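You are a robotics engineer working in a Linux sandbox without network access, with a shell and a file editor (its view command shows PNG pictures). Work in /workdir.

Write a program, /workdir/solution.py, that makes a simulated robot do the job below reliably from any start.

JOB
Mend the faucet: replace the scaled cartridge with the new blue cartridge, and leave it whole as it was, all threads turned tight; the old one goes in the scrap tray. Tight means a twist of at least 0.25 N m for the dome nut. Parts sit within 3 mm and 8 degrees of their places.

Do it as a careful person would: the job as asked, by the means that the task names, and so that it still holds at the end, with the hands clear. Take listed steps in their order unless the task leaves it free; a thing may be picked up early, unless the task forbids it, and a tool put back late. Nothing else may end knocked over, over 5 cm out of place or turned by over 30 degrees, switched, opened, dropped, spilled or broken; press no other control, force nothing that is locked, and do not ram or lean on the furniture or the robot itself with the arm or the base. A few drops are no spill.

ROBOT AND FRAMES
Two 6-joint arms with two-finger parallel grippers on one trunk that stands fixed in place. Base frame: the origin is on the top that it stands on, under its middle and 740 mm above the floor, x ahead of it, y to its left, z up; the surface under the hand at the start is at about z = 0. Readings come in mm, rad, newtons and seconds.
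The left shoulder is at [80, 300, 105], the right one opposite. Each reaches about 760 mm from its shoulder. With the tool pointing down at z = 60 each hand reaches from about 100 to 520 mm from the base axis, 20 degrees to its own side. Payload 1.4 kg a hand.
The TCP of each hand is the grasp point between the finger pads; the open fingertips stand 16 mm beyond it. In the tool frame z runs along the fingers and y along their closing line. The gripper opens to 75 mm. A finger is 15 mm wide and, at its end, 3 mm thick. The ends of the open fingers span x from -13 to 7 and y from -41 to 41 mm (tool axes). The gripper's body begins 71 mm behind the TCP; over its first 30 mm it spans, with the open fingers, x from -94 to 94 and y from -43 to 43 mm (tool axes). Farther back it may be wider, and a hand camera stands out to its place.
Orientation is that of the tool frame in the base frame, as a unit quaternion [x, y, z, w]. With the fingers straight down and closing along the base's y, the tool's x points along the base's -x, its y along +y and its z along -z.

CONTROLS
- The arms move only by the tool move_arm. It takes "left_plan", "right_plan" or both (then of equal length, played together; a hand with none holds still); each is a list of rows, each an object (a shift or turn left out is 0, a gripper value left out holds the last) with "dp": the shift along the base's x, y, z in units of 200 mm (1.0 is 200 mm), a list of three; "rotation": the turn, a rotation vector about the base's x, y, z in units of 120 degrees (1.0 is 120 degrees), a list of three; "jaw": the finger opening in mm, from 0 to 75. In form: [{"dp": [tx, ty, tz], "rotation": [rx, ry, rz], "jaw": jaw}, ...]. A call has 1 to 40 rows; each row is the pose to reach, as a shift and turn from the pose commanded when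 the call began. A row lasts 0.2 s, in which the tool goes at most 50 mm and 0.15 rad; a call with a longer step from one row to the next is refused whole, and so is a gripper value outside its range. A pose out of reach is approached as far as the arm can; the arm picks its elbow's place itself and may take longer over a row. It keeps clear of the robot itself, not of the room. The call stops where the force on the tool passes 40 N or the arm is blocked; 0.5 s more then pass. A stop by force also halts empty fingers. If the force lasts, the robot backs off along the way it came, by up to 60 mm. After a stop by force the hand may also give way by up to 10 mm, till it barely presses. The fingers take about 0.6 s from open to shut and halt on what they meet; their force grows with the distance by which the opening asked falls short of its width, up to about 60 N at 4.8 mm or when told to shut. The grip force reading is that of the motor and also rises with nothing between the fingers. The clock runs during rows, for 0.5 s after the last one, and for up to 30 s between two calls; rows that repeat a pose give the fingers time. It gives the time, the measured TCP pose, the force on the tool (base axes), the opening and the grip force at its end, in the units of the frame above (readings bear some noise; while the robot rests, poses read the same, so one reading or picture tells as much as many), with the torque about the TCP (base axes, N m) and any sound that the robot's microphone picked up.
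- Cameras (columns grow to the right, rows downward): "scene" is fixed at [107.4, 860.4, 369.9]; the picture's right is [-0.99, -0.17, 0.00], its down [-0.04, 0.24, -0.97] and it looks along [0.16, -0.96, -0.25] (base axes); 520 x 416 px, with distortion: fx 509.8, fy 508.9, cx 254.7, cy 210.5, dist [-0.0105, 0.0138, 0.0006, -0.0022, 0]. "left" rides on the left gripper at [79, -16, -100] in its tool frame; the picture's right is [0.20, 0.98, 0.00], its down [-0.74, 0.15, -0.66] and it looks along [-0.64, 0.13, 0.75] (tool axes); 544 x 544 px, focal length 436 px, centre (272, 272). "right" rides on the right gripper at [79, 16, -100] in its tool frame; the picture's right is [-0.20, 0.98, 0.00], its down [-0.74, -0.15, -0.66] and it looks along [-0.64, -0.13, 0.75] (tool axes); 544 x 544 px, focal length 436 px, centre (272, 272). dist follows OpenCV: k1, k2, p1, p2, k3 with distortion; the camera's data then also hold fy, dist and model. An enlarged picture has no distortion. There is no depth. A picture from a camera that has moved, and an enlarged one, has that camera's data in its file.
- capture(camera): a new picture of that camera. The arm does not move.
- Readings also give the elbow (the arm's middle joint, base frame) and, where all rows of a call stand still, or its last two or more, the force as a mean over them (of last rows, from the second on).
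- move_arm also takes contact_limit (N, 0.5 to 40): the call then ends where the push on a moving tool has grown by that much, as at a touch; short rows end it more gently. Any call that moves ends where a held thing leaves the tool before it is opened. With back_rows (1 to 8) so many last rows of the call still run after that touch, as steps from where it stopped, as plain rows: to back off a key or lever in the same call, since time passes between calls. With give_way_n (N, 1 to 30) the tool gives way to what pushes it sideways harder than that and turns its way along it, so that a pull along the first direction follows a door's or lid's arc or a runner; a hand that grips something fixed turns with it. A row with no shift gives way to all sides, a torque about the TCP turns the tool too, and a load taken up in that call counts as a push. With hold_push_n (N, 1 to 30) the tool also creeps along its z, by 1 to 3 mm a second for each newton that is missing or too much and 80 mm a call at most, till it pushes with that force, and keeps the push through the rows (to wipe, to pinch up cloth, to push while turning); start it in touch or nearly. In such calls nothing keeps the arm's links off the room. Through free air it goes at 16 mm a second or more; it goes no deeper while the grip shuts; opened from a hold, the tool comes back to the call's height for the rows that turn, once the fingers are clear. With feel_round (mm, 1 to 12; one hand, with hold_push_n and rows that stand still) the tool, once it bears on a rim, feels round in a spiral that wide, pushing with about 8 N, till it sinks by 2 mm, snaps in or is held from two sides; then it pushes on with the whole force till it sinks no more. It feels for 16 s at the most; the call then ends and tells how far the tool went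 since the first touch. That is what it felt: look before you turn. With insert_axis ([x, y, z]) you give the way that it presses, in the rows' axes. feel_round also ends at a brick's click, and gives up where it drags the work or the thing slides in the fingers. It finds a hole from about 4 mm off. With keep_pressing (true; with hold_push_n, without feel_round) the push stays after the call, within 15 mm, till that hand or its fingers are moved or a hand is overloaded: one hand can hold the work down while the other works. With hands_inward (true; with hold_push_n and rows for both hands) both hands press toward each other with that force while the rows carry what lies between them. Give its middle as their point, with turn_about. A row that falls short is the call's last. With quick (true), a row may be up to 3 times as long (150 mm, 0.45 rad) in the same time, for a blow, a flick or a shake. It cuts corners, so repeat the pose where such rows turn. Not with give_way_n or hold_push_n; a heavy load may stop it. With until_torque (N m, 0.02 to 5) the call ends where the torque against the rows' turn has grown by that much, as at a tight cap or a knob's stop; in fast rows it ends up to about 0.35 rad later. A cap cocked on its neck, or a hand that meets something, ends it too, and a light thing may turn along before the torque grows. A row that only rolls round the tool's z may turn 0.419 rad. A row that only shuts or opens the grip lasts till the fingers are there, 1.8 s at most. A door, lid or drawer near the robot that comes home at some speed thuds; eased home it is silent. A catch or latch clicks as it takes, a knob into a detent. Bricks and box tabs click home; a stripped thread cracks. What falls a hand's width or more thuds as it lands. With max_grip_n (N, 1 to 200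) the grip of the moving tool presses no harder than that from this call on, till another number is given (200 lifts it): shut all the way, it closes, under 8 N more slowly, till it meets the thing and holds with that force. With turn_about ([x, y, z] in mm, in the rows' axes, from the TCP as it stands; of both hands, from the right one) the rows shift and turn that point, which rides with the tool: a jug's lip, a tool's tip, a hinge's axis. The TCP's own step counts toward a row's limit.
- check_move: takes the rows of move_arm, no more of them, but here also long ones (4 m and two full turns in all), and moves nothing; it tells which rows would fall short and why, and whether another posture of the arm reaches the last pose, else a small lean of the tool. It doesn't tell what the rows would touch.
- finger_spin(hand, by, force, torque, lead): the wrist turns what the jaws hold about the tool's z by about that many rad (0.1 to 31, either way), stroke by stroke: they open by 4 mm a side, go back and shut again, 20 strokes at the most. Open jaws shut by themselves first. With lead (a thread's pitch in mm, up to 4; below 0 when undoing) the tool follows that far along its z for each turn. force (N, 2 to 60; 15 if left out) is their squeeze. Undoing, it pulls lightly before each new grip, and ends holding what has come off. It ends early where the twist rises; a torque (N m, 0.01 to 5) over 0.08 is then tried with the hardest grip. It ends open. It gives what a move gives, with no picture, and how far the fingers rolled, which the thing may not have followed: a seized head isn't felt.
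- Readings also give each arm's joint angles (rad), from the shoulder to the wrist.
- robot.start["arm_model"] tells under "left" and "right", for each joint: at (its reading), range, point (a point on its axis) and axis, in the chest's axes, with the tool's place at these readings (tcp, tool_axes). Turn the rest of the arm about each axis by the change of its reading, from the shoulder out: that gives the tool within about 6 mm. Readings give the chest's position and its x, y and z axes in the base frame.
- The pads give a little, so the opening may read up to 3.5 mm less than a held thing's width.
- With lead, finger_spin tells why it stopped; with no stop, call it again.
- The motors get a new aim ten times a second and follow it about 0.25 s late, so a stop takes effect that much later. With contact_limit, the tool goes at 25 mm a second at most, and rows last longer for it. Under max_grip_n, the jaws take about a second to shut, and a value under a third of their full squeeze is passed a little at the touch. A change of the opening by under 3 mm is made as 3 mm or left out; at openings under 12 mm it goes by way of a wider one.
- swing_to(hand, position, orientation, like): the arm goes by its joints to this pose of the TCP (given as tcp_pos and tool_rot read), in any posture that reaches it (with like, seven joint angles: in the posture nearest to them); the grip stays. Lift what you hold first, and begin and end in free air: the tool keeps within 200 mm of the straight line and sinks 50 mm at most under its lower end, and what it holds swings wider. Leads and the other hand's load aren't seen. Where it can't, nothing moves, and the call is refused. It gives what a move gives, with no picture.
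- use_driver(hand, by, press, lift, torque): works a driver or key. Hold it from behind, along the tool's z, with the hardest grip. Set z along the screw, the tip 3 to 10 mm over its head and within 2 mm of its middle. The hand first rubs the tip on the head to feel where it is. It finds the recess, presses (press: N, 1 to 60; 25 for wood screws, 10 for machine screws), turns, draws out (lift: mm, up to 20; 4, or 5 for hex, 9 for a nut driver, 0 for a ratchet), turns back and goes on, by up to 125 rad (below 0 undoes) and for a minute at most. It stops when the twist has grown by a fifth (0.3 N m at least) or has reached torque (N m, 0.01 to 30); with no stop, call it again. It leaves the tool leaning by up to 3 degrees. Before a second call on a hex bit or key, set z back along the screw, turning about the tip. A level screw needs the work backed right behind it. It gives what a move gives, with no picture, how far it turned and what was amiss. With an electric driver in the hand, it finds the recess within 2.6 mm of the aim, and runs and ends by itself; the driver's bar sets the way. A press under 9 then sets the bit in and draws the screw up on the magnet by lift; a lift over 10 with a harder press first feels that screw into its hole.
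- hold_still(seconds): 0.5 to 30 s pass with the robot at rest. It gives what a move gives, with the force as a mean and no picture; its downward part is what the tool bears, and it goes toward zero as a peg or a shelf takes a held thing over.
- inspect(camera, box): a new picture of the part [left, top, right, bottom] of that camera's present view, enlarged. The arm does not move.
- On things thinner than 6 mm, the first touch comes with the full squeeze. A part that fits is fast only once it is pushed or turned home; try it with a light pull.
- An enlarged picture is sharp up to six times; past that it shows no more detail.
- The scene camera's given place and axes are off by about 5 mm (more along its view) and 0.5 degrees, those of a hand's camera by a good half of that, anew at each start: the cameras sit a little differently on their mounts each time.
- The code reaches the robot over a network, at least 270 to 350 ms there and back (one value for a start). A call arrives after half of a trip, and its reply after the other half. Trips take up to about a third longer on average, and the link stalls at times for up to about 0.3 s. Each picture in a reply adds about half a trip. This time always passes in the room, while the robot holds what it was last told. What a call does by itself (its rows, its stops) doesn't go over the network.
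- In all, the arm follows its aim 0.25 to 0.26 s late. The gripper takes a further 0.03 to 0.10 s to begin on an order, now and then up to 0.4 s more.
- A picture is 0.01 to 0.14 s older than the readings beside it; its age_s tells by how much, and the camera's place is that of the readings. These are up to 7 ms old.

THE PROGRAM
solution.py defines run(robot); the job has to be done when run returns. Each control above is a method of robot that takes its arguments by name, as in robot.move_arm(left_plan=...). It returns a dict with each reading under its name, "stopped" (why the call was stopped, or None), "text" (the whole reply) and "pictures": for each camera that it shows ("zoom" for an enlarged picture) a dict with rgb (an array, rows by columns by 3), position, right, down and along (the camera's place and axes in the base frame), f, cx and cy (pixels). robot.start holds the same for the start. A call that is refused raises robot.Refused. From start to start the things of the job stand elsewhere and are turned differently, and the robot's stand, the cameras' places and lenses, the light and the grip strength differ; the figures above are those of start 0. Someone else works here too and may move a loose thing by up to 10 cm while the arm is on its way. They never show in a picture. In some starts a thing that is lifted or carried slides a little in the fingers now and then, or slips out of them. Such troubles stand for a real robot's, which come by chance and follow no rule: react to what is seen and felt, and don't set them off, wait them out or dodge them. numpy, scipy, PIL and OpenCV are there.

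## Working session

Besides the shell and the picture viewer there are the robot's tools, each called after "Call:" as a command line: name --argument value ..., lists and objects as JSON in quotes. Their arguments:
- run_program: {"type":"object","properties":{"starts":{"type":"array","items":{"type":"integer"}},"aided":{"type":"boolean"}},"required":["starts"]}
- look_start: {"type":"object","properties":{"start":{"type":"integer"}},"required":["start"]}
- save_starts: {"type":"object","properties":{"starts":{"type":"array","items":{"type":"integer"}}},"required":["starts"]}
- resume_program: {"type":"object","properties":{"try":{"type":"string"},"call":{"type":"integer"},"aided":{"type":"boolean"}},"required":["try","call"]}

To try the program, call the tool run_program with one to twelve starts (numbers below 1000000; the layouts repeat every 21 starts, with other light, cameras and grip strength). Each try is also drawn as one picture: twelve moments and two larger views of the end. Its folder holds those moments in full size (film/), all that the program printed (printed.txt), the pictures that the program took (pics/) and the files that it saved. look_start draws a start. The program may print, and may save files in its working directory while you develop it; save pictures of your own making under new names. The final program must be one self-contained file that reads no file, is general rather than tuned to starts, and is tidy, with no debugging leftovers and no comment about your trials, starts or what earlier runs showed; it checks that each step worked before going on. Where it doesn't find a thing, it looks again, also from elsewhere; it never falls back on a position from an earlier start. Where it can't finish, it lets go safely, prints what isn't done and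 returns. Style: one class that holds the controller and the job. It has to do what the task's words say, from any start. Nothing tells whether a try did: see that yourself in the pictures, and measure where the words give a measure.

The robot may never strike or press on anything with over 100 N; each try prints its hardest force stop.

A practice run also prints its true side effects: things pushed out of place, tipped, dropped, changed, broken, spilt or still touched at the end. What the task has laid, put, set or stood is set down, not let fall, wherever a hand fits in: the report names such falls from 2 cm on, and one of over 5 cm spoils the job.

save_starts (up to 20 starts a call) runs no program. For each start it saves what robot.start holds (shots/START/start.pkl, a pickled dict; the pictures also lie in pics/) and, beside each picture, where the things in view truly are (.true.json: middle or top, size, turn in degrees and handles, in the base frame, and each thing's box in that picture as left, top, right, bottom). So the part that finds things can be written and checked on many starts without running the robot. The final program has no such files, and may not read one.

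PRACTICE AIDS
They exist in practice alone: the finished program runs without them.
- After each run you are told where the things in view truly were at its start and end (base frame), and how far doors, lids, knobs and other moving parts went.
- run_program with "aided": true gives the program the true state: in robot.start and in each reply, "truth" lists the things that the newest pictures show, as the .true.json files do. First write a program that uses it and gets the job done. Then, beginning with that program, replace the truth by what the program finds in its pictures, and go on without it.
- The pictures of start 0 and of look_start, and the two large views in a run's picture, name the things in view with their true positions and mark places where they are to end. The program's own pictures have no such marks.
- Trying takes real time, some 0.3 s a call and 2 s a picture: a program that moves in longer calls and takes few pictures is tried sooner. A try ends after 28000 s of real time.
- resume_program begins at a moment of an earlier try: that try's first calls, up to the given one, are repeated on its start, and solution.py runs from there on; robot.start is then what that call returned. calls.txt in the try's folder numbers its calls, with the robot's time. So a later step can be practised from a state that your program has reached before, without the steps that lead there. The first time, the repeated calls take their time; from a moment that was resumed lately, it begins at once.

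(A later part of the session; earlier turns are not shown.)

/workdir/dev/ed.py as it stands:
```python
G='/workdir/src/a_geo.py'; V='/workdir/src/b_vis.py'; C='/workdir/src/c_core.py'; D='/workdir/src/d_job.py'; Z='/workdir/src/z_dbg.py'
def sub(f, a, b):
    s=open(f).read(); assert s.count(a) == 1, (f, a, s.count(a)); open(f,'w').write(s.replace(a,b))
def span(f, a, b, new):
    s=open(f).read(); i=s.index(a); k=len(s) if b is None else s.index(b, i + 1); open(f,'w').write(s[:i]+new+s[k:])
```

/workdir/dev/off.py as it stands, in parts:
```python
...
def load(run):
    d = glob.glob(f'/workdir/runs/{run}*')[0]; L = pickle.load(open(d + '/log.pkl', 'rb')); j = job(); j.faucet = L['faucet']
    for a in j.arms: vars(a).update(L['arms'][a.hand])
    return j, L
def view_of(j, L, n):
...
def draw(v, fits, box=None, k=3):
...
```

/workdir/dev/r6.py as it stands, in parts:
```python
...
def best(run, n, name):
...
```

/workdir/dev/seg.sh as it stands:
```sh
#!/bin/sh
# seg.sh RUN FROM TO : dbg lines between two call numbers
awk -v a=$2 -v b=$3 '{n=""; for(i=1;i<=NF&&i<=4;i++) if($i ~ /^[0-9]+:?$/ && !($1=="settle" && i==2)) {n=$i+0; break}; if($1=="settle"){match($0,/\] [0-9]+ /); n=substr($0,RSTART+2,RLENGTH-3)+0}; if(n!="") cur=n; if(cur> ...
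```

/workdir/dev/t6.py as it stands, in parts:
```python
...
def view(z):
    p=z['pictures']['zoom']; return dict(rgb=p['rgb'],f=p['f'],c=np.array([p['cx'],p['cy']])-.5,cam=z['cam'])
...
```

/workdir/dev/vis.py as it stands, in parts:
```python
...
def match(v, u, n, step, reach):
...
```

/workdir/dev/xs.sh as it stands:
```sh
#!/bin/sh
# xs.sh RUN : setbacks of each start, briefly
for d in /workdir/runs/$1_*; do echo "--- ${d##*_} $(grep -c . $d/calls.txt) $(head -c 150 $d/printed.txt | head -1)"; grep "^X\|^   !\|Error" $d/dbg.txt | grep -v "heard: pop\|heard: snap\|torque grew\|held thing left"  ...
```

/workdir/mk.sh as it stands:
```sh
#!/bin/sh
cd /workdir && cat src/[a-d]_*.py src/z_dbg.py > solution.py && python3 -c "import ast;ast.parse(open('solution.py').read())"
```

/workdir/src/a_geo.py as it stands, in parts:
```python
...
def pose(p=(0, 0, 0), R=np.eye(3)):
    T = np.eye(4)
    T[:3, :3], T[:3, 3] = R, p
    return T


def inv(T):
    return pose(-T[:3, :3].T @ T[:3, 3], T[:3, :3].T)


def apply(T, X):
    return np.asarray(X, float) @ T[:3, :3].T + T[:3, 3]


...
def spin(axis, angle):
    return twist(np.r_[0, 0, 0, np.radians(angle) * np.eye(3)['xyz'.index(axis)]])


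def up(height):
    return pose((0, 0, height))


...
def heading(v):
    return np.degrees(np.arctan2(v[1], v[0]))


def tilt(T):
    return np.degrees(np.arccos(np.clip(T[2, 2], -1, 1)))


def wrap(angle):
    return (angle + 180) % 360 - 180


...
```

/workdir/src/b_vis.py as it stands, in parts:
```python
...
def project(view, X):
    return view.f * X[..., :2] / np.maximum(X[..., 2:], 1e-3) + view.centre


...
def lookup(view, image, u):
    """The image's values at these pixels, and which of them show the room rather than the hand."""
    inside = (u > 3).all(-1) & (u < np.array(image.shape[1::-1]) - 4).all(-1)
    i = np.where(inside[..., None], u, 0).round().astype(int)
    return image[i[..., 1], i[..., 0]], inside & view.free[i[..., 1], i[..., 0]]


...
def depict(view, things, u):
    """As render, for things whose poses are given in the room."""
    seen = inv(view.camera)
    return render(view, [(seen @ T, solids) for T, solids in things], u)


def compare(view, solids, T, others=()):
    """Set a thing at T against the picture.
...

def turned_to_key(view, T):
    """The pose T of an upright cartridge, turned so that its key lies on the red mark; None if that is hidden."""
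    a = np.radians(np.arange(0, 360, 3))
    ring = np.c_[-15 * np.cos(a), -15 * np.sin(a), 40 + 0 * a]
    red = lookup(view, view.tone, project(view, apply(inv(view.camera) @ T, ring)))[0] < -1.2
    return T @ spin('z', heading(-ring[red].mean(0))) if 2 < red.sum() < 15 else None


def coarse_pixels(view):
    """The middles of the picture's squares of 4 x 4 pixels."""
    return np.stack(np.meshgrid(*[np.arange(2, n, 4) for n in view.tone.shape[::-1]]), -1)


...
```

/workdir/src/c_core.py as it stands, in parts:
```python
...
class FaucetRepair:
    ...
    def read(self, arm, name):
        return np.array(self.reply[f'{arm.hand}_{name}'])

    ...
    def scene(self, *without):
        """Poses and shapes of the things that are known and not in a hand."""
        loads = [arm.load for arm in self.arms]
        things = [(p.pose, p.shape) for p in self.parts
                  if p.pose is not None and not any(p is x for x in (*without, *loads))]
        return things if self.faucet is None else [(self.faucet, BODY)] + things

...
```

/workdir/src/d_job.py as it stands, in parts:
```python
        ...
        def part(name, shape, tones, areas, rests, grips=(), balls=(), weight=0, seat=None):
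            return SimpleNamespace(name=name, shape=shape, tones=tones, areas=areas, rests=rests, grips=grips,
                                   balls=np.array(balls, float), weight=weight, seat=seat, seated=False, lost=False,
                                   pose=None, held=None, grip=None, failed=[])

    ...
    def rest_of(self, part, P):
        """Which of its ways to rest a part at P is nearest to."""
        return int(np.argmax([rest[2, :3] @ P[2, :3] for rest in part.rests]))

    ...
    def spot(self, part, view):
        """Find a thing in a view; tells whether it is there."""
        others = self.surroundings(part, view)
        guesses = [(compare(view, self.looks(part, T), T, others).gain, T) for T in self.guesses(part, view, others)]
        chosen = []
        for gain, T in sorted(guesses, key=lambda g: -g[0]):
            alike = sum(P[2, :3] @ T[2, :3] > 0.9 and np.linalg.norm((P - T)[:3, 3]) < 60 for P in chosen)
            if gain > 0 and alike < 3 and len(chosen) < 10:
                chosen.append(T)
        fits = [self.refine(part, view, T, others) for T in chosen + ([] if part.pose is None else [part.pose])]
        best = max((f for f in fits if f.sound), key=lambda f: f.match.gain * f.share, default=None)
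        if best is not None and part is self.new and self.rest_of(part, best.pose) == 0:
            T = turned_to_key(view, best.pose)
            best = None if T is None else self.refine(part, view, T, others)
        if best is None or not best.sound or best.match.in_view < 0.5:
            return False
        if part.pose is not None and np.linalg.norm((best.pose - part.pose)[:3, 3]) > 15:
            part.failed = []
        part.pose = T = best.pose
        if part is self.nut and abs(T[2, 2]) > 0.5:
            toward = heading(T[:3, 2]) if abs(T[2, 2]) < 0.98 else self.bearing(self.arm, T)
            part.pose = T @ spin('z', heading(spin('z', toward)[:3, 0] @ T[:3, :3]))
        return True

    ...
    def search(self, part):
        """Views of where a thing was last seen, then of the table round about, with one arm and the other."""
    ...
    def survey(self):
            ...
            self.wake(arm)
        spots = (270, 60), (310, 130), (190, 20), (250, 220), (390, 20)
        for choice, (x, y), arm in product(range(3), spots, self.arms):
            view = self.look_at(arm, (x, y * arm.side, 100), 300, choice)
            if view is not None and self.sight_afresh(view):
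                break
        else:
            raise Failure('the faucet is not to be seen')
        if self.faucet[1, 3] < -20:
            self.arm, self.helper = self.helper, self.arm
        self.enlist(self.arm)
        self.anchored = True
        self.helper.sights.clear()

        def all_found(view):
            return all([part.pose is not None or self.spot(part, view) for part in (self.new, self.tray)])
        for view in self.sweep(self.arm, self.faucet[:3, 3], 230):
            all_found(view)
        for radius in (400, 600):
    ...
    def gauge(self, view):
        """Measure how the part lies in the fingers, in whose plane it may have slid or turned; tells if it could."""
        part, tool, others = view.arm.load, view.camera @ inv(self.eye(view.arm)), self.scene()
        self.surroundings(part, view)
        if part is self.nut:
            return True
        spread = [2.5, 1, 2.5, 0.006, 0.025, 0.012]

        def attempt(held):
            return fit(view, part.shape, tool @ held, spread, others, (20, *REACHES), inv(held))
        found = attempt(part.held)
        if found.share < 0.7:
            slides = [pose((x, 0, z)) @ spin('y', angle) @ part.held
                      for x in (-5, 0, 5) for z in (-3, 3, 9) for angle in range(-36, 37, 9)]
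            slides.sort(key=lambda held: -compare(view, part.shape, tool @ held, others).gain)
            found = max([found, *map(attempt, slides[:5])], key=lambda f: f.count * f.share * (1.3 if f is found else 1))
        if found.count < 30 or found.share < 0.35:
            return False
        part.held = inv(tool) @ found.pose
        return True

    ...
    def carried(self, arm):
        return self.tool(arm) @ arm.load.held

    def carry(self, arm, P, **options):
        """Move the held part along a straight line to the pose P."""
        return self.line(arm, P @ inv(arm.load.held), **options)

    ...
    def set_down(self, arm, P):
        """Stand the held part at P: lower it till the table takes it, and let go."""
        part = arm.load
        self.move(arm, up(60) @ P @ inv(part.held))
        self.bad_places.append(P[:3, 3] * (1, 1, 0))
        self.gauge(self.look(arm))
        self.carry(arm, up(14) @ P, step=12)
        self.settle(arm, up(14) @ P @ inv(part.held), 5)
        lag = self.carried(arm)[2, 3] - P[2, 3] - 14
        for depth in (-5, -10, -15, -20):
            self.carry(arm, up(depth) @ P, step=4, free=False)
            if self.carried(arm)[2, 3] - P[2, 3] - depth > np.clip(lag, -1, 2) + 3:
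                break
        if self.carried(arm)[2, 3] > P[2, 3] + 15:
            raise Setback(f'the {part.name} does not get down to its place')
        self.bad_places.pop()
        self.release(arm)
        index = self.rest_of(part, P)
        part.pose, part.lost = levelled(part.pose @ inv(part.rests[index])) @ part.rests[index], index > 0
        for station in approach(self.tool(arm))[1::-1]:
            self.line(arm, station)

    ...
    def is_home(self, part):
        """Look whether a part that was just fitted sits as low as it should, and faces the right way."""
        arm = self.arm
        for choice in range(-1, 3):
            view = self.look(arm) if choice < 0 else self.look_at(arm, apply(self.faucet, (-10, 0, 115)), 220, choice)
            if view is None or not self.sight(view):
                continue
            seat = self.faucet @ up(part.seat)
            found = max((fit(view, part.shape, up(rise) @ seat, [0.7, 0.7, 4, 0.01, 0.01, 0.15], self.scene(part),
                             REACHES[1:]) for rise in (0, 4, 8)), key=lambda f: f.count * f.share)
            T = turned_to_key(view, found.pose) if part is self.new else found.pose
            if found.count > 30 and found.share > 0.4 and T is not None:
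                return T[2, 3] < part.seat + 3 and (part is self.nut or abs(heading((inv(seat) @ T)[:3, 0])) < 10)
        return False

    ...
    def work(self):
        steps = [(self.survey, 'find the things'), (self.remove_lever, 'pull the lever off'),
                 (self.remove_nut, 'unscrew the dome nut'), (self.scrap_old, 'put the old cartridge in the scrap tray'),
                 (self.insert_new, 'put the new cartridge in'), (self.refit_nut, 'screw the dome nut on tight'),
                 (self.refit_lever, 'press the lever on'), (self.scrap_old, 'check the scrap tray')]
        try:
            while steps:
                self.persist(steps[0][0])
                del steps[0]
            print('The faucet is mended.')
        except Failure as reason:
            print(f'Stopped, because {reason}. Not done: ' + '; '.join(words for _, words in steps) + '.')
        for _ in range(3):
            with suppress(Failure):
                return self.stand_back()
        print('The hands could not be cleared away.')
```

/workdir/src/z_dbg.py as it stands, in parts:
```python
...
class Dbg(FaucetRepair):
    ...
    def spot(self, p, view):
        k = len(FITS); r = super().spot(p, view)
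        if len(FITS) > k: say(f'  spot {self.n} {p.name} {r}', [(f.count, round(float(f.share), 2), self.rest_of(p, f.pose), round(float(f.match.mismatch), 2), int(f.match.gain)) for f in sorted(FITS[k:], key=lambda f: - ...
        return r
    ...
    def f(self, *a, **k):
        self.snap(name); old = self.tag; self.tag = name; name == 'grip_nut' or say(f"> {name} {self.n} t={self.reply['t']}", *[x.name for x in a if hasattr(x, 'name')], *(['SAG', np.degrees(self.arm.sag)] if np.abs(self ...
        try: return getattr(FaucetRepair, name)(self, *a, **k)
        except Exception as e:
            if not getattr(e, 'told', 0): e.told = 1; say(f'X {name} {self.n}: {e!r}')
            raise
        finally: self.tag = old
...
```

View /tmp/p.png

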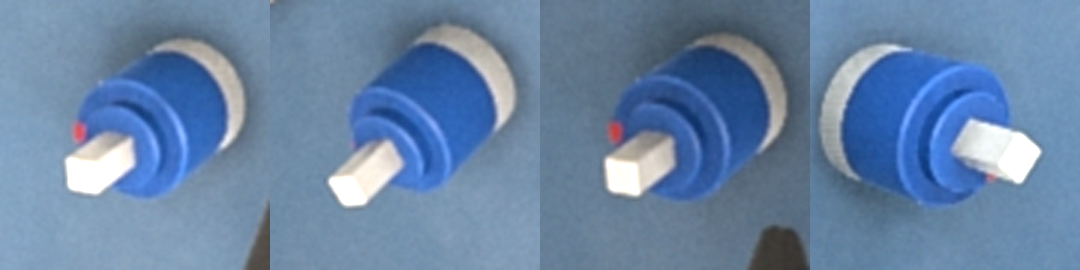

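```bash
cd /workdir/dev && cat > e.py <<'E'
from ed import *
span(V, "def turned_to_key", "def coarse_pixels", '''def turned_to_key(view, solids, T):
    """The pose T of an upright cartridge, turned so that its key lies on the red mark; None if that is in doubt.

    If no mark shows, it lies on the stretch of the shoulder that is hidden.
    """
    a = np.radians(np.arange(0, 360, 3))
    ring = np.c_[np.cos(a), np.sin(a), 0 * a]
    for radius in (15, 17):
        X = apply(inv(view.camera) @ T @ up(40), -radius * ring)
        tone, free = lookup(view, view.tone, project(view, X))
        mark = free & (tone < -0.9)
        if mark.any():
            break
    else:
        mark = ~free | (depict(view, [(T, solids)], project(view, X))[0] < X[:, 2] - 2)
    way = ring[mark].sum(0) / max(mark.sum(), 1)
    return T @ spin('z', heading(way)) if np.linalg.norm(way) > 0.93 else None


''')
sub(D, "T = turned_to_key(view, best.pose)", "T = turned_to_key(view, part.shape, best.pose)")
sub(D, "T = turned_to_key(view, found.pose) if", "T = turned_to_key(view, part.shape, found.pose) if")
E
python e.py; cat > t14.py <<'E'
from off import *
import collections
res = []; none = 0
for d in sorted(glob.glob('/workdir/runs/05[23]_*'))[int(sys.argv[1])::2]:
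    j, L = load(d.split('/')[-1]); k = 0
    for r in L['views']:
        t = r['truth'].get('blue cartridge')
        if t is None or 'blue cartridge' not in r['fresh'] or r['faucet'] is None or r['load'] or abs(t['centre'][2] - 33) > 1 or r['n'] < 14: continue
        v = view_of(j, L, r['n']); p = j.new; j.arm = v.arm
        if not lookup(v, v.tone, project(v, apply(inv(v.camera), np.array([t['centre']]))))[1][0]: continue
        k += 1
        if k > (30 if d.endswith('66') else 6): break
        p.pose = None
        if j.spot(p, v): res.append((round(wrap(heading(p.pose[:3, 0]) - t['yaw'] - 90)), d[-2:], r['n']) if 'yaw' in t else t)
        else: none += 1
print(none, len(res), np.percentile([abs(r[0]) for r in res], [50, 90]), [r for r in res if abs(r[0]) > 7])
E
sed -n 62,66p ../src/z_dbg.py | cut -c1-200
```

```text
        c = {'lever': (-33, 0, 13.5), 'dome nut': (0, 0, 13), 'scrap tray': (0, 0, 15)}.get(p.name, (-1.5, 0, 33))
        return pose(t['centre']) @ spin('z', t.get('yaw', 0) + (0 if p.name == 'scrap tray' else 90)) @ pose(-np.array(c)), t.get('tilt')
    def error(self, p, T):
        t = self.true(p)
        if t is None or not hasattr(self, 'F0'): return ''
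```

```bash
cd /workdir/dev && export OMP_NUM_THREADS=1 && (timeout 550 python t14.py 0 & timeout 550 python t14.py 1; wait) | cut -c1-900
```

```text
20 51 [1. 4.] [(8, '57', 23)]
28 54 [2. 5.] [(-9, '66', 19), (11, '68', 19)]
```

```bash
cd /workdir/dev && cat > e.py <<'E'
from ed import *
sub(D, """        if best is not None and part is self.new and self.rest_of(part, best.pose) == 0:
""", """        if best is not None and part is self.new and part.pose is not None and self.rest_of(part, best.pose) == 0:
""")
E
python e.py; cd ..; ./mk.sh; cd dev; ./seg.sh 053_start68 275 310 | grep -v "^ spot\|^ there\|^ gauge" | cut -c1-170 | head -14; ./seg.sh 053_start64 132 150 | cut -c1-150 | head
```

```text
 settle 5 [-1. 0.3 3.1] 289 r tool [-140.8 125.1 20.1] yaw -8 tilt 135.1 F [ 0.6 -0.4 4.9] tz -0.05 w 65.6 g 0.1
> set_down 292 t=846.5
 ! 293 ["right hand out of reach, approached as far as the arm can: row 22 (row 22: the arm would meet the robot's body; short by 11.0 mm a"] [(69.5, 0.0), (43.7, 57.2)]
 ! 295 ["right hand out of reach, approached as far as the arm can: row 1 (row 1: the arm would meet the robot's body; short by 7.0 mm and "] [(69.5, 0.1), (43.7, 57.9)]
X set_down 295: Blocked('the arm was stopped on its way: out of reach')
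> recover 295 t=854.1
> set_down 295 t=854.1
 settle 1 [-0.5 -4.2 -1.5] 302 r load [159. -32.4 39. ] yaw 15 tilt 178.9 F [ 0.3 0.8 -1. ] tz -0.01 w 43.7 g 57.6 | true [ 92. -47. 11.5] yaw -166 tilt 179
 go 303 r load [158.2 -30.9 27.2] yaw 15 tilt 179.0 F [-2. -1.3 5.3] tz 0.15 w 43.7 g 57.6 | true [ 93. -46. 0.5] yaw -166 tilt 179 
 sight 134 l True 146 0.55 [-1. 0.2 -1.2 -0.2 0.2 0.2]
 sight 136 l True 137 0.45 [-0.8 0.7 0.1 -0.1 -0.2 0.1]
 settle 1 [ 0.9 0.5 -1.1] 138 l tool [ -2.1 0.5 143.4] yaw 179 tilt 162.1 F [ 2.1 -2. 1.2] tz -0.03 w 40.2 g 0.0
 go 140 l load [ -0.6 0.7 117.4] yaw -1 tilt 0.1 F [-1.5 2.5 -2.2] tz 0.04 w 8.0 g 60.3 | true [ -0.5 0. 119. ] yaw 0 tilt 0 {'push': 0} 
 there 143 scrap tray True 71 0.90 m0.05 err [ 2. -7.5 0.4] yaw 179 tilt 0/0
> set_down 143 t=399.3
 gauge 145 old cartridge True [(133, 0.88)] [ 0.6 -0.2 0.3 -0. -0.7 0.1] err [ 3.2 -7.1 3.7] yaw -0 tilt 13/11
 go 147 l load [ -22.3 -328.6 10.6] yaw -67 tilt 13.2 F [ 0.1 -1.3 5.3] tz -0.02 w 8.0 g 60.0 | true [ -18.4 -319.4 6. ] yaw -66 tilt 11 
```

Call:
run_program --starts '[66,72,73,74,75,76,77,78,79,80,81,82]' --aided true

```text
start 66: the program ran to its end; ended at 813 s after 295 calls; force stops 0; side effects: none; picture: runs/054_start66/film.png
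truly, at the start (base frame, mm): blue cartridge middle [443.0, 210.0, 33.0], turned 93.0 degrees; dome nut middle [315.0, 100.0, 108.0], turned -90.0 degrees; lever handle middle [282.0, 100.0, 138.0], turned -90.0 degrees; scrap tray middle [248.0, -200.0, 15.0], turned -76.0 degrees; leaflet middle [600.0, -29.0, 133.0], turned -85.0 degrees; pen pot middle [710.0, -450.0, 49.0], turned -90.0 degrees; tool box lid middle [699.0, 590.0, 167.0], turned to -0.0 degrees (shut 0.0, open 105.0); tool box middle [700.0, 590.0, 62.0], turned -90.0 degrees
truly, at the end (base frame, mm): dome nut middle [315.0, 100.0, 108.0], turned -105.0 degrees; lever handle middle [282.0, 100.0, 138.0], turned -90.0 degrees; scaled cartridge middle [244.0, -201.0, 37.0], turned -159.0 degrees; scrap tray middle [248.0, -201.0, 15.0], turned -76.0 degrees
truly, parts that move: tool box lid turns from 0 (shut) to 105 (open) degrees: -0 at the start, -0 to -0 on the way, -0 at the end
The faucet is mended.
END 295 812.7

start 72: the program ran to its end; ended at 809 s after 317 calls; force stops 0; side effects: none; picture: runs/054_start72/film.png
truly, at the start (base frame, mm): blue cartridge middle [-2.0, 88.0, 33.0], turned -154.0 degrees; dome nut middle [215.0, -50.0, 108.0], turned -90.0 degrees; lever handle middle [182.0, -50.0, 138.0], turned -90.0 degrees; scrap top [217.0, -230.0, 4.0], turned -70.0 degrees; scrap tray middle [217.0, -230.0, 15.0], turned -70.0 degrees; leaflet middle [466.0, -174.0, 133.0], turned -89.0 degrees; tool box lid middle [599.0, 440.0, 167.0], turned to -0.0 degrees (shut 0.0, open 105.0); tool box middle [600.0, 440.0, 62.0], turned -90.0 degrees; pen pot middle [610.0, -600.0, 49.0], turned -90.0 degrees
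truly, at the end (base frame, mm): dome nut middle [215.0, -50.0, 108.0], turned -90.0 degrees; lever handle middle [182.0, -50.0, 138.0], turned -90.0 degrees; scaled cartridge middle [215.0, -231.0, 37.0], turned -96.0 degrees; scrap top [217.0, -230.0, 4.0], turned -70.0 degrees; scrap tray middle [217.0, -230.0, 15.0], turned -70.0 degrees
truly, parts that move: tool box lid turns from 0 (shut) to 105 (open) degrees: -0 at the start, -0 to -0 on the way, -0 at the end
The faucet is mended.
END 317 809.2

start 73: the program ran to its end; ended at 848 s after 330 calls; force stops 0; side effects: none; picture: runs/054_start73/film.png
truly, at the start (base frame, mm): blue cartridge middle [190.0, 56.0, 33.0], turned 179.0 degrees; dome nut middle [315.0, 100.0, 108.0], turned -90.0 degrees; lever handle middle [282.0, 100.0, 138.0], turned -90.0 degrees; scrap tray middle [316.0, -235.0, 15.0], turned -73.0 degrees; leaflet middle [600.0, 18.0, 133.0], turned -78.0 degrees; pen pot middle [710.0, -450.0, 49.0], turned -90.0 degrees; tool box lid middle [699.0, 590.0, 167.0], turned to -0.0 degrees (shut 0.0, open 105.0); tool box middle [700.0, 590.0, 62.0], turned -90.0 degrees
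truly, at the end (base frame, mm): dome nut middle [315.0, 100.0, 108.0], turned -10.0 degrees; lever handle middle [282.0, 100.0, 138.0], turned -90.0 degrees; scaled cartridge middle [321.0, -243.0, 37.0], turned -154.0 degrees; scrap tray middle [316.0, -235.0, 15.0], turned -73.0 degrees
truly, parts that move: tool box lid turns from 0 (shut) to 105 (open) degrees: -0 at the start, -0 to -0 on the way, -0 at the end
The faucet is mended.
END 330 847.5

start 74: the program ran to its end; ended at 695 s after 280 calls; force stops 0; side effects: none; picture: runs/054_start74/film.png
truly, at the start (base frame, mm): blue cartridge middle [282.0, -17.0, 33.0], turned 15.0 degrees; dome nut middle [215.0, 50.0, 108.0], turned -90.0 degrees; lever handle middle [182.0, 50.0, 138.0], turned -90.0 degrees; scrap top [211.0, -151.0, 4.0], turned -57.0 degrees; scrap tray middle [211.0, -151.0, 15.0], turned -57.0 degrees; leaflet middle [479.0, 0.0, 133.0], turned -104.0 degrees; pen pot middle [610.0, -500.0, 49.0], turned -90.0 degrees; tool box lid middle [600.0, 541.0, 167.0], turned to -0.0 degrees (shut 0.0, open 105.0); tool box middle [601.0, 541.0, 62.0], turned -90.0 degrees
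truly, at the end (base frame, mm): dome nut middle [215.0, 50.0, 108.0], turned -94.0 degrees; lever handle middle [182.0, 50.0, 138.0], turned -90.0 degrees; scaled cartridge middle [212.0, -147.0, 37.0], turned -163.0 degrees; scrap top [211.0, -151.0, 4.0], turned -57.0 degrees; scrap tray middle [211.0, -151.0, 15.0], turned -57.0 degrees; tool box lid middle [600.0, 541.0, 167.0], turned to -0.0 degrees (shut 0.0, open 105.0)
truly, parts that move: tool box lid turns from 0 (shut) to 105 (open) degrees: -0 at the start, -0 to -0 on the way, -0 at the end
The faucet is mended.
END 280 694.5

start 75: the program ran to its end; ended at 779 s after 293 calls; force stops 0; side effects: none; picture: runs/054_start75/film.png
truly, at the start (base frame, mm): blue cartridge middle [298.0, 259.0, 33.0], turned -63.0 degrees; dome nut middle [315.0, 100.0, 108.0], turned -90.0 degrees; lever handle middle [282.0, 100.0, 138.0], turned -90.0 degrees; scrap top [199.0, -228.0, 4.0], turned -63.0 degrees; scrap tray middle [199.0, -228.0, 15.0], turned -63.0 degrees; leaflet middle [587.0, 13.0, 133.0], turned -105.0 degrees; pen pot middle [710.0, -450.0, 49.0], turned -90.0 degrees; tool box middle [700.0, 590.0, 62.0], turned -90.0 degrees
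truly, at the end (base frame, mm): dome nut middle [315.0, 100.0, 108.0], turned -100.0 degrees; lever handle middle [282.0, 100.0, 138.0], turned -90.0 degrees; scaled cartridge middle [198.0, -226.0, 37.0], turned -167.0 degrees; scrap tray middle [199.0, -228.0, 15.0], turned -63.0 degrees
truly, parts that move: tool box lid turns from 0 (shut) to 105 (open) degrees: -0 at the start, -0 to -0 on the way, -0 at the end
The faucet is mended.
END 293 779.1

start 76: the program ran to its end; ended at 792 s after 318 calls; force stops 0; side effects: none; picture: runs/054_start76/film.png
truly, at the start (base frame, mm): blue cartridge middle [274.0, 331.0, 33.0], turned 149.0 degrees; dome nut middle [265.0, 150.0, 108.0], turned -90.0 degrees; lever handle middle [232.0, 150.0, 138.0], turned -90.0 degrees; leaflet middle [492.0, 73.0, 133.0], turned -97.0 degrees; pen pot middle [660.0, -400.0, 49.0], turned -90.0 degrees; scrap tray middle [179.0, -115.0, 15.0], turned -79.0 degrees; tool box lid middle [649.0, 640.0, 167.0], turned to -0.0 degrees (shut 0.0, open 105.0); tool box middle [650.0, 640.0, 62.0], turned -90.0 degrees
truly, at the end (base frame, mm): dome nut middle [265.0, 150.0, 108.0], turned -70.0 degrees; lever handle middle [232.0, 150.0, 138.0], turned -90.0 degrees; scaled cartridge middle [178.0, -116.0, 37.0], turned -164.0 degrees; scrap top [179.0, -115.0, 4.0], turned -79.0 degrees
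truly, parts that move: tool box lid turns from 0 (shut) to 105 (open) degrees: -0 at the start, -0 to -0 on the way, -0 at the end
The faucet is mended.
END 318 791.8

start 77: the program ran to its end; ended at 681 s after 273 calls; force stops 0; side effects: none; picture: runs/054_start77/film.png
truly, at the start (base frame, mm): blue cartridge middle [272.0, 202.0, 33.0], turned -168.0 degrees; dome nut middle [315.0, 100.0, 108.0], turned -90.0 degrees; lever handle middle [282.0, 100.0, 138.0], turned -90.0 degrees; scrap top [187.0, -179.0, 4.0], turned -70.0 degrees; scrap tray middle [187.0, -179.0, 15.0], turned -70.0 degrees; leaflet middle [634.0, 138.0, 133.0], turned -108.0 degrees; pen pot middle [710.0, -450.0, 49.0], turned -90.0 degrees; tool box lid middle [699.0, 590.0, 167.0], turned to -0.0 degrees (shut 0.0, open 105.0); tool box middle [700.0, 590.0, 62.0], turned -90.0 degrees
truly, at the end (base frame, mm): dome nut middle [315.0, 100.0, 108.0], turned -103.0 degrees; lever handle middle [282.0, 100.0, 138.0], turned -90.0 degrees; scaled cartridge middle [187.0, -182.0, 37.0], turned -167.0 degrees; scrap top [187.0, -179.0, 4.0], turned -70.0 degrees; scrap tray middle [187.0, -179.0, 15.0], turned -70.0 degrees
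truly, parts that move: tool box lid turns from 0 (shut) to 105 (open) degrees: -0 at the start, -0 to -0 on the way, -0 at the end
The faucet is mended.
END 273 680.7

start 78: the program ran to its end; ended at 766 s after 318 calls; force stops 0; side effects: none; picture: runs/054_start78/film.png
truly, at the start (base frame, mm): blue cartridge middle [318.0, 233.0, 33.0], turned 138.0 degrees; dome nut middle [315.0, 100.0, 108.0], turned -90.0 degrees; lever handle middle [282.0, 100.0, 138.0], turned -90.0 degrees; scrap top [205.0, -168.0, 4.0], turned -72.0 degrees; scrap tray middle [205.0, -168.0, 15.0], turned -72.0 degrees; leaflet middle [592.0, 118.0, 133.0], turned -83.0 degrees; pen pot middle [710.0, -450.0, 49.0], turned -90.0 degrees; tool box lid middle [699.0, 590.0, 167.0], turned to -0.0 degrees (shut 0.0, open 105.0); tool box middle [700.0, 590.0, 62.0], turned -90.0 degrees
truly, at the end (base frame, mm): dome nut middle [315.0, 100.0, 108.0], turned -102.0 degrees; lever handle middle [282.0, 100.0, 138.0], turned -90.0 degrees; scaled cartridge middle [204.0, -166.0, 37.0], turned -165.0 degrees; scrap top [205.0, -168.0, 4.0], turned -72.0 degrees; scrap tray middle [205.0, -168.0, 15.0], turned -72.0 degrees
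truly, parts that move: tool box lid turns from 0 (shut) to 105 (open) degrees: -0 at the start, -0 to -0 on the way, -0 at the end
The faucet is mended.
END 318 766.2

start 79: the program ran to its end; ended at 751 s after 294 calls; force stops 0; side effects: none; picture: runs/054_start79/film.png
truly, at the start (base frame, mm): blue cartridge middle [200.0, 150.0, 33.0], turned 148.0 degrees; dome nut middle [315.0, 100.0, 108.0], turned -90.0 degrees; lever handle middle [282.0, 100.0, 138.0], turned -90.0 degrees; scrap top [289.0, -152.0, 4.0], turned -75.0 degrees; scrap tray middle [289.0, -152.0, 15.0], turned -75.0 degrees; leaflet middle [535.0, -11.0, 133.0], turned -110.0 degrees; pen pot middle [710.0, -450.0, 49.0], turned -90.0 degrees; tool box lid middle [699.0, 590.0, 167.0], turned to -0.0 degrees (shut 0.0, open 105.0); tool box middle [700.0, 590.0, 62.0], turned -90.0 degrees
truly, at the end (base frame, mm): dome nut middle [315.0, 100.0, 108.0], turned -97.0 degrees; lever handle middle [282.0, 100.0, 138.0], turned -91.0 degrees; scaled cartridge middle [285.0, -148.0, 37.0], turned -148.0 degrees; scrap top [289.0, -152.0, 4.0], turned -75.0 degrees; scrap tray middle [289.0, -152.0, 15.0], turned -75.0 degrees
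truly, parts that move: tool box lid turns from 0 (shut) to 105 (open) degrees: -0 at the start, -0 to -0 on the way, -0 at the end
The faucet is mended.
END 294 751.0

start 80: the program ran to its end; ended at 1776 s after 723 calls; force stops 6, the hardest at 51 N; side effects: none; picture: runs/054_start80/film.png
truly, at the start (base frame, mm): blue cartridge middle [222.0, 249.0, 33.0], turned 128.0 degrees; dome nut middle [315.0, 150.0, 108.0], turned -90.0 degrees; lever handle middle [282.0, 150.0, 138.0], turned -90.0 degrees; scrap tray middle [324.0, -155.0, 15.0], turned -55.0 degrees; leaflet middle [650.0, 169.0, 133.0], turned -88.0 degrees; pen pot middle [710.0, -400.0, 49.0], turned -90.0 degrees
truly, at the end (base frame, mm): dome nut middle [315.0, 150.0, 108.0], turned -94.0 degrees; lever handle middle [282.0, 150.0, 138.0], turned -90.0 degrees
truly, parts that move: tool box lid turns from 0 (shut) to 105 (open) degrees: -0 at the start, -0 to -0 on the way, -0 at the end
The faucet is mended.
END 723 1775.7

start 81: the program ran to its end; ended at 690 s after 263 calls; force stops 0; side effects: none; picture: runs/054_start81/film.png
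truly, at the start (base frame, mm): blue cartridge middle [311.0, 222.0, 33.0], turned -149.0 degrees; dome nut middle [315.0, 100.0, 108.0], turned -90.0 degrees; lever handle middle [282.0, 100.0, 138.0], turned -90.0 degrees; scrap top [194.0, -120.0, 4.0], turned -60.0 degrees; scrap tray middle [194.0, -120.0, 15.0], turned -60.0 degrees; leaflet middle [599.0, 50.0, 133.0], turned -94.0 degrees; pen pot middle [710.0, -450.0, 49.0], turned -90.0 degrees; tool box lid middle [699.0, 590.0, 167.0], turned to -0.0 degrees (shut 0.0, open 105.0); tool box middle [700.0, 590.0, 62.0], turned -90.0 degrees
truly, at the end (base frame, mm): dome nut middle [315.0, 100.0, 108.0], turned -99.0 degrees; lever handle middle [282.0, 100.0, 138.0], turned -90.0 degrees; scaled cartridge middle [192.0, -116.0, 37.0], turned -163.0 degrees; scrap top [194.0, -120.0, 4.0], turned -60.0 degrees; scrap tray middle [194.0, -120.0, 15.0], turned -60.0 degrees
truly, parts that move: tool box lid turns from 0 (shut) to 105 (open) degrees: -0 at the start, -0 to -0 on the way, -0 at the end
The faucet is mended.
END 263 689.8

start 82: the program ran to its end; ended at 790 s after 294 calls; force stops 0; side effects: none; picture: runs/054_start82/film.png
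truly, at the start (base frame, mm): blue cartridge middle [217.0, 182.0, 33.0], turned -9.0 degrees; dome nut middle [315.0, 100.0, 108.0], turned -90.0 degrees; lever handle middle [282.0, 100.0, 138.0], turned -90.0 degrees; scrap top [175.0, -68.0, 4.0], turned -129.0 degrees; leaflet middle [629.0, 114.0, 133.0], turned -97.0 degrees; scrap tray middle [175.0, -68.0, 15.0], turned -129.0 degrees; pen pot middle [710.0, -450.0, 49.0], turned -90.0 degrees; tool box lid middle [699.0, 590.0, 167.0], turned to -0.0 degrees (shut 0.0, open 105.0); tool box middle [700.0, 590.0, 62.0], turned -90.0 degrees
truly, at the end (base frame, mm): dome nut middle [315.0, 100.0, 108.0], turned -103.0 degrees; lever handle middle [282.0, 100.0, 138.0], turned -90.0 degrees; scaled cartridge middle [174.0, -65.0, 37.0], turned -165.0 degrees; scrap top [175.0, -68.0, 4.0], turned -129.0 degrees
truly, parts that move: tool box lid turns from 0 (shut) to 105 (open) degrees: -0 at the start, -0 to -0 on the way, -0 at the end
The faucet is mended.
END 294 790.1
```

```bash
cd /workdir/dev && ./xs.sh 054 100 | grep -v "^--- .*mended" | head -12; echo; grep "^X\|^> re\|^> insert\|^> scrap\|   ! " ../runs/054_start80/dbg.txt | sed -E 's/ +/ /g; s/\[\([0-9]+\.[0-9].*//' | cut -c1-120 | head -60
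```

```text
X unscrew 87: ('the dome nut slipped')
X set_down 85: ('the dome nut slipped')
X pick_up 133: ('the new cartridge is not where it was')
X pick_up 181: ('the new cartridge slipped')
X set_down 202: ('a pose is out of reach')
 ! 206 ['stopped in row 6 (left hand): the force on the tool passed its limit at 51 N (the readings 
X set_down 229: ('a pose is out of reach')
 ! 233 ['stopped in row 6 (left hand): the force on the tool passed its limit at 41 N (the readings 
X set_down 260: ('a pose is out of reach')
 ! 264 ['stopped in row 6 (left hand): the force on the tool passed its limit at 42 N (the readings 
X set_down 293: ('a pose is out of reach')
 ! 299 ['stopped in row 6 (left hand): the force on the tool passed its limit at 45 N (the readings 

> remove_lever 37 t=84.2
 ! 48 ['heard: pop'] 
> remove_nut 58 t=123.8
> scrap_old 107 t=284.1
> insert_new 147 t=390.7
> relay 150 t=403.4 new cartridge
 ! 181 ['stopped in row 5 (left hand): the held thing left the tool; the commanded pose is now the measured one'] 
X pick_up 181: Setback('the new cartridge slipped out of the fingers')
> recover 181 t=468.3
> insert_new 188 t=487.8
> relay 192 t=506.9 new cartridge
X set_down 202: Setback('a pose is out of reach')
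> recover 202 t=533.1
 ! 206 ['stopped in row 6 (left hand): the force on the tool passed its limit at 51 N (the readings are from after the s
> insert_new 215 t=567.9
> relay 219 t=580.8 new cartridge
X set_down 229: Setback('a pose is out of reach')
> recover 229 t=606.7
 ! 233 ['stopped in row 6 (left hand): the force on the tool passed its limit at 41 N (the readings are from after the s
> insert_new 242 t=634.3
> relay 246 t=646.1 new cartridge
X set_down 260: Setback('a pose is out of reach')
> recover 260 t=677.7
 ! 264 ['stopped in row 6 (left hand): the force on the tool passed its limit at 42 N (the readings are from after the s
> insert_new 273 t=712.8
> relay 277 t=728.8 new cartridge
X set_down 293: Setback('a pose is out of reach')
> recover 293 t=763.3
 ! 299 ['stopped in row 6 (left hand): the force on the tool passed its limit at 45 N (the readings are from after the s
> insert_new 308 t=805.8
> relay 312 t=818.2 new cartridge
 ! 324 ['stopped in row 6 (left hand): the held thing left the tool; the commanded pose is now the measured one'] 
X pick_up 324: Setback('the new cartridge slipped out of the fingers')
> recover 324 t=847.0
> insert_new 331 t=867.6
> relay 335 t=881.7 new cartridge
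X set_down 347: Setback('a pose is out of reach')
> recover 347 t=911.0
 ! 351 ['stopped in row 6 (left hand): the force on the tool passed its limit at 44 N (the readings are from after the s
> insert_new 360 t=938.2
> relay 364 t=950.4 new cartridge
 ! 379 ['stopped in row 17 (left hand): the held thing left the tool; the commanded pose is now the measured one'] 
X set_down 379: Setback('the new cartridge slipped out of the fingers')
> recover 379 t=985.4
> insert_new 386 t=1002.2
> relay 390 t=1019.3 new cartridge
X set_down 406: Setback('a pose is out of reach')
> recover 406 t=1058.7
 ! 410 ['stopped in row 6 (left hand): the force on the tool passed its limit at 43 N (the readings are from after the s
> insert_new 419 t=1093.0
> relay 423 t=1108.4 new cartridge
X set_down 435: Setback('a pose is out of reach')
> recover 435 t=1137.0
> insert_new 447 t=1164.0 SAG [ 0.5 0.1 1.1 -1.7 0.6 0.4]
> relay 451 t=1176.3 new cartridge SAG [ 0.8 0.1 1.4 -1.7 1.3 0.7]
> relay 489 t=1255.1 new cartridge SAG [-0.1 0.7 2.2 -2.6 -1.4 -1.1]
X set_down 508: Setback('the new cartridge slipped out of the fingers')
> recover 508 t=1302.9 SAG [ 0.8 2.1 0. -0.3 1.4 1. ]
> insert_new 514 t=1314.5 SAG [ 1.2 1.1 1. -1.3 1.6 0.9]
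> relay 518 t=1326.2 new cartridge SAG [ 1.3 0.4 1.6 -1.8 1.6 0.8]
```

```bash
cd /workdir/dev && ./seg.sh 054_start80 147 232 | grep -v "^ there\|^ sight" | sed -E 's/\[\([0-9]+, [^]]*\] //' | cut -c1-175 | head -42
```

```text
 spot 147 old cartridge True (([ 321.6, -156.5, 4.2]), 0, 'err [-3. -1.2 0.2] yaw 179 tilt 1/0')
> insert_new 147 t=390.7
 spot 150 new cartridge True (([220.6, 247.4, -1.1]), 0, 'err [-1.2 -0.4 -1.1] yaw 0 tilt 0/0')
> relay 150 t=403.4 new cartridge
 grip 152 l new cartridge rest 0 fit w8.5 o40 slant 18 to -36 at [220.6 247.4 -1.1]
> pick_up 152 t=410.2 new cartridge
 settle 1 [ 1.3 0.6 -0.8] 159 l tool [-95.3 98.4 63.3] yaw 128 tilt 162.3 F [-0.3 0. 0.7] tz -0.04 w 40.1 g 0.1
 gauge 161 new cartridge True [-2.4 0.7 -1.1 -0.1 0.1 0.2] err [ 1.4 -2. -0.6] yaw 0 tilt 1/1
> set_down 162 t=429.9
 gauge 164 new cartridge True [-0.2 -0. 0.5 -0. -0. 0.1] err [-1.8 2.5 -1.5] yaw 0 tilt 0/1
 go 166 l load [ 65.9 147.7 -0.8] yaw 1 tilt 0.6 F [-0.2 0.1 0.7] tz -0.02 w 8.2 g 52.5 | true [ 67.5 145. 1. ] yaw 0 tilt 1 
 go 167 l load [ 65.5 148.4 -2. ] yaw 1 tilt 0.4 F [ 0.2 -1. 6.7] tz 0.04 w 8.2 g 53.2 | true [ 67.5 146. 0. ] yaw 0 tilt 1 
 spot 173 new cartridge True (([382.9, 297.7, -2.5]), 0, 'err [-0.5 1.7 -2.5] yaw 4 tilt 0/0')
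 grip 173 l new cartridge rest 0 fit w8.5 o40 slant 18 to 4 at [382.9 297.7 -2.5]
> pick_up 173 t=451.5 new cartridge
 settle 0 [-0. -0.2 1.4] 178 l tool [ 64.7 146.9 66. ] yaw -180 tilt 161.6 F [ 0.5 -1.5 1. ] tz 0.03 w 40.1 g 0.0
 gauge 180 new cartridge True [-0.1 0.8 -0.7 -0.1 0.3 -0.1] err [ 0.8 1. -1.2] yaw 0 tilt 0/0
 ! 181 ['stopped in row 5 (left hand): the held thing left the tool; the commanded pose is now the measured one'] [(0.0, 40.2), (0.0, 36.6)]
X pick_up 181: Setback('the new cartridge slipped out of the fingers')
> recover 181 t=468.3
 spot 186 new cartridge True (([406.1, 300. , 16.9]), 1, 'err [-0.6 2.4 -2. ] tilt 92/90')
 spot 188 new cartridge True (([405.8, 298.9, 17.2]), 1, 'err [-0.8 0.6 -1.4] tilt 92/90')
> insert_new 188 t=487.8
 spot 190 new cartridge True (([406.4, 300.2, 16.3]), 1, 'err [-0.3 2.6 -2.7] tilt 93/90')
 spot 192 new cartridge True (([405.7, 299. , 17.5]), 1, 'err [-0.8 0.7 -1. ] tilt 92/90')
> relay 192 t=506.9 new cartridge
 grip 194 l new cartridge rest 1 shift w34.5 o56.5 slant 44 to -0 at [405.7 299. 17.5]
> pick_up 194 t=516.8 new cartridge
 settle 0 [-1.1 0.8 0.8] 199 l tool [107. 155.4 22.7] yaw -159 tilt 135.3 F [-2.2 0.6 0.2] tz -0.03 w 55.9 g 0.1
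 gauge 201 new cartridge True [ 1.6 -1.6 -4.8 -0. 19.6 -0.2] err [-5.8 -3. -8. ] tilt 111/90
> set_down 202 t=533.1
X set_down 202: Setback('a pose is out of reach')
> recover 202 t=533.1
> set_down 202 t=533.1
 gauge 204 new cartridge True [-1.2 0.7 0.9 -0.1 -4.4 -0.1] err [-2.2 -1.4 -5. ] tilt 86/70
 ! 206 ['stopped in row 6 (left hand): the force on the tool passed its limit at 51 N (the readings are from after the stop); the commanded'] [(33.6, 52.9), (0.0, 36.2)]
 go 206 l load [ 28.2 152.4 26. ] yaw 165 tilt 91.1 F [-1.2 1.4 4.4] tz -0.10 w 33.6 g 52.9 | true [ 65.5 154. -1. ] yaw 0 tilt 74 
 spot 213 new cartridge True (([349.8, 305.1, 17.5]), 1, 'err [-1. 1.2 0. ] tilt 90/90')
 spot 215 new cartridge True (([349.6, 306.5, 17.5]), 1, 'err [-1.3 0.9 0. ] tilt 90/90')
> insert_new 215 t=567.9
 spot 217 new cartridge True (([349.5, 308. , 17.5]), 1, 'err [-1.3 2.6 0. ] tilt 90/90')
 spot 219 new cartridge True (([349.2, 305.8, 17.5]), 1, 'err [-1.7 0.9 0. ] tilt 90/90')
```

```bash
cd /workdir/dev && grep "gauge 201\|gauge 228\|gauge 259\|gauge 292" ../runs/054_start80/dbg.txt | cut -c1-200; cat > t14.py <<'E'
from off import *
import off
FITS = []; _fit = fit
def fit(*a, **k):
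    FITS.append(_fit(*a, **k)); return FITS[-1]
off.fit = fit
j, L = load('054_start80'); ims = []
for n in (201, 228):
    v = view_of(j, L, n); h0 = j.new.held; FITS.clear(); j.gauge(v)
    print([(f.count, round(f.share, 2), round(compare(v, j.new.shape, f.pose, j.scene()).gain), round(compare(v, j.new.shape, f.pose, j.scene()).mismatch, 2), round(tilt(f.pose))) for f in FITS])
    best = max(FITS, key=lambda f: f.count * f.share)
    ims += [draw(v, [FITS[0]], (150, 130, 390, 370), k=1.5), draw(v, [best], (150, 130, 390, 370), k=1.5)]
cv2.imwrite('/tmp/p.png', np.hstack(ims))
E
python t14.py
```

```text
  gauge 201 new cartridge True [(26, 0.29), (26, 0.54), (25, 0.52)] [ 1.6 -1.6 -4.8 -0.  19.6 -0.2] err [-5.8 -3.  -8. ] tilt 111/90
  gauge 228 new cartridge True [(22, 0.26), (24, 0.55), (0, 0.0)] [ 0.5 -0.8 -3.7 -0.  17.6 -0.1] err [-3.4 -1.5 -7.8] tilt 108/90
  gauge 259 new cartridge True [(19, 0.24), (0, 0.0), (16, 0.4)] [-0.4 -0.9 -3.6 -0.  16.8 -0.1] err [-3.8 -1.2 -5.8] tilt 107/90
[(25, np.float64(0.28), 3659, np.float64(0.08), 91), (26, np.float64(0.54), 4132, np.float64(0.07), 99), (24, np.float64(0.51), 4119, np.float64(0.07), 99), (38, np.float64(0.42), 3761, np.float64(0.08), 111), (20, np.float64(0.41), 3993, np.float64(0.07), 100), (29, np.float64(0.34), 3756, np.float64(0.08), 91)]
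[(22, np.float64(0.25), 3401, np.float64(0.08), 90), (24, np.float64(0.53), 3713, np.float64(0.07), 98), (0, np.float64(0.0), 3885, np.float64(0.12), 99), (41, np.float64(0.48), 3446, np.float64(0.08), 108), (26, np.float64(0.32), 3555, np.float64(0.08), 90), (40, np.float64(0.48), 3480, np.float64(0.08), 107)]
```

View /tmp/p.png

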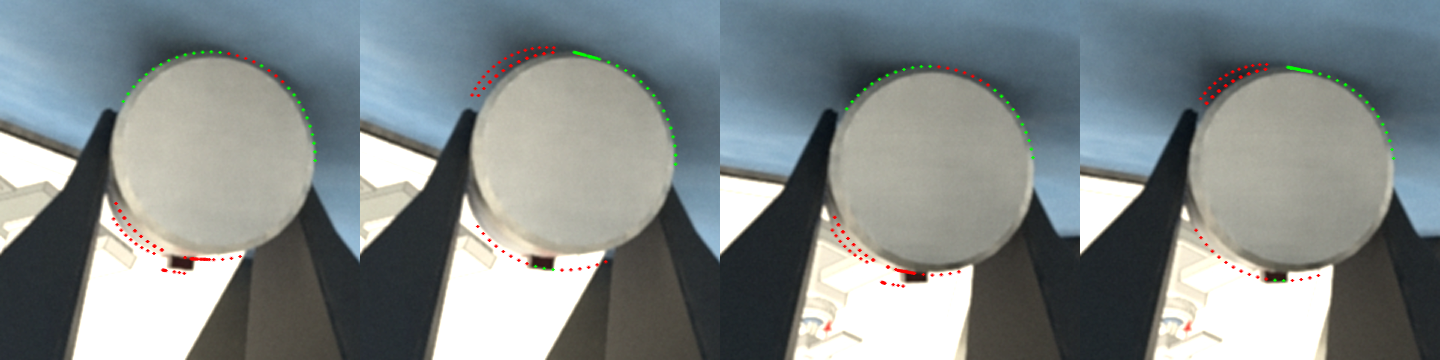

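```bash
cd /workdir && python - <<'E'
import glob, re
for f in sorted(glob.glob('runs/0[3-5]*/dbg.txt')):
    for l in open(f):
        m = re.match(r'\s+gauge (\d+) (.*?) (True|False) (\[.*?\]) \[(.*?)\] (.*)', l)
        if m and m[3] == 'True':
            d = list(map(float, m[5].split()))
            if abs(d[4]) > 7 and '054_start80' not in f: print(f[5:16], m[1], m[2], m[4][:50], round(d[4]), re.sub(' +', ' ', m[6])[:50])
E
```

```text
031_start1/ 337 lever [(71, 0.46), (139, 0.93), (141, 0.94)] -7 err [2.7 4.6 7.4] yaw 0 tilt 8/8
```

```bash
cd /workdir/dev && cat > e.py <<'E'
from ed import *
sub(D, """            found = max([found, *map(attempt, slides[:5])], key=lambda f: f.count * f.share * (1.3 if f is found else 1))
""", """            clear = [f for f in map(attempt, slides[:5]) if f.count > 45 and f.share > 0.62]
            found = max([found, *clear], key=lambda f: f.count * f.share * (1.3 if f is found else 1))
""")
sub(D, """            self.carry(arm, up(depth) @ P, step=4, free=False)
            if self.carried(arm)[2, 3] - P[2, 3] - depth""", """            stopped = self.carry(arm, up(depth) @ P, step=4, free=False, contact_limit=20)
            if stopped or self.carried(arm)[2, 3] - P[2, 3] - depth""")
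E
python e.py; cd ..; ./mk.sh; cd dev;  ./seg.sh 054_start80 435 730 | grep "^X\|^ grip\|^> [ir]e[^l]\|^> ins" | cut -c1-110 | head -30
```

```text
X set_down 435: Setback('a pose is out of reach')
> recover 435 t=1137.0
> insert_new 447 t=1164.0 SAG [ 0.5 0.1 1.1 -1.7 0.6 0.4]
 grip 453 l new cartridge rest 1 shift w34.5 o56.5 slant 45 to 0 at [339.1 303.1 17.5]
 grip 491 l new cartridge rest 1 turn w34.5 o56.5 slant 45 to 86 at [477.9 283.4 17.5]
X set_down 508: Setback('the new cartridge slipped out of the fingers')
> recover 508 t=1302.9 SAG [ 0.8 2.1 0. -0.3 1.4 1. ]
> insert_new 514 t=1314.5 SAG [ 1.2 1.1 1. -1.3 1.6 0.9]
 grip 520 l new cartridge rest 1 turn w34.5 o56.5 slant 45 to -31 at [280.8 512.5 17.5]
 grip 563 l new cartridge rest 0 fit w8.5 o40 slant 19 to 12 at [219.9 525.8 -1.6]
> refit_nut 603 t=1479.4 SAG [ 0.8 -1.6 4. -3.8 1.5 -0. ]
 grip 605 l dome nut rest 0 fit w48.5 o70 slant 0 to 109 at [198.6 19.6 0.3]
> refit_lever 669 t=1670.2 SAG [ 0.8 -0.5 2.1 -2. 1.1 0.1]
 grip 672 l lever rest 0 fit w44 o66 slant 20 to 1 at [352. 405.1 0.4]
```

```bash
cd /workdir/dev && cat > e.py <<'E'
from ed import *
sub(D, """        if self.faucet[1, 3] < -20:
            self.arm, self.helper = self.helper, self.arm
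""", """        self.arm, self.helper = self.arms[::-1] if self.faucet[1, 3] < -20 else self.arms
""")
sub(D, "        except Failure as reason:", "        except Exception as reason:")
E
python e.py; cd ..; sed -n '/^def run/,$p' src/z_dbg.py | cut -c1-200; python - <<'E'
import glob, re, pickle, numpy as np
for f in sorted(glob.glob('runs/04[08]*/dbg.txt') + glob.glob('runs/05[2-4]*/dbg.txt')):
    L = open(f).read().split('\n'); F = None; out = []
    for i, l in enumerate(L):
        m = re.match(r"X (\w+) (\d+): Setback\('the (.*) slipped", l)
        if m:
            if F is None: F = pickle.load(open(f.replace('dbg.txt', 'log.pkl'), 'rb'))['faucet'][:3, 3]
            s = next((re.search(r'\(\(\[(.*?)\]\), (\d)', x) for x in L[i:] if f'{m[3]} True' in x and 'spot' in x), None)
            out.append(f"{m[3][:3]}:{(np.array(eval(s[1])) - F).round().astype(int).tolist()}r{s[2]}" if s else m[3] + '?')
    if out: print(f[5:16], ' '.join(out).replace(', ', ','))
E
```

```text
def run(robot):
    j = Dbg(robot) if BLOB is None else restore(robot, BLOB)
    try:
        j.work() if BLOB is None else trial(j); print('END', j.n, j.reply['t'])
    except Exception as e:
        say(traceback.format_exc()); print('FAILED', j.n, repr(e))
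    finally:
        j.dump()
040_start10 dome nut? dome nut? dome nut?
040_start12 lever?
040_start17 dome nut?
040_start19 new cartridge?
040_start20 lever?
048_start24 dome nut?
048_start25 dome nut?
048_start26 dome nut?
048_start37 dome nut? old cartridge?
052_start51 dome nut?
052_start56 dome nut? old cartridge?
053_start64 dome nut? lever?
053_start67 lever? dome nut?
053_start68 lever? lever? lever?
053_start69 lever?
053_start70 lever?
053_start71 lever?
054_start73 dome nut?
054_start75 dome nut?
054_start80 new cartridge? new cartridge? new cartridge? new cartridge?
054_start82 dome nut? lever?
```

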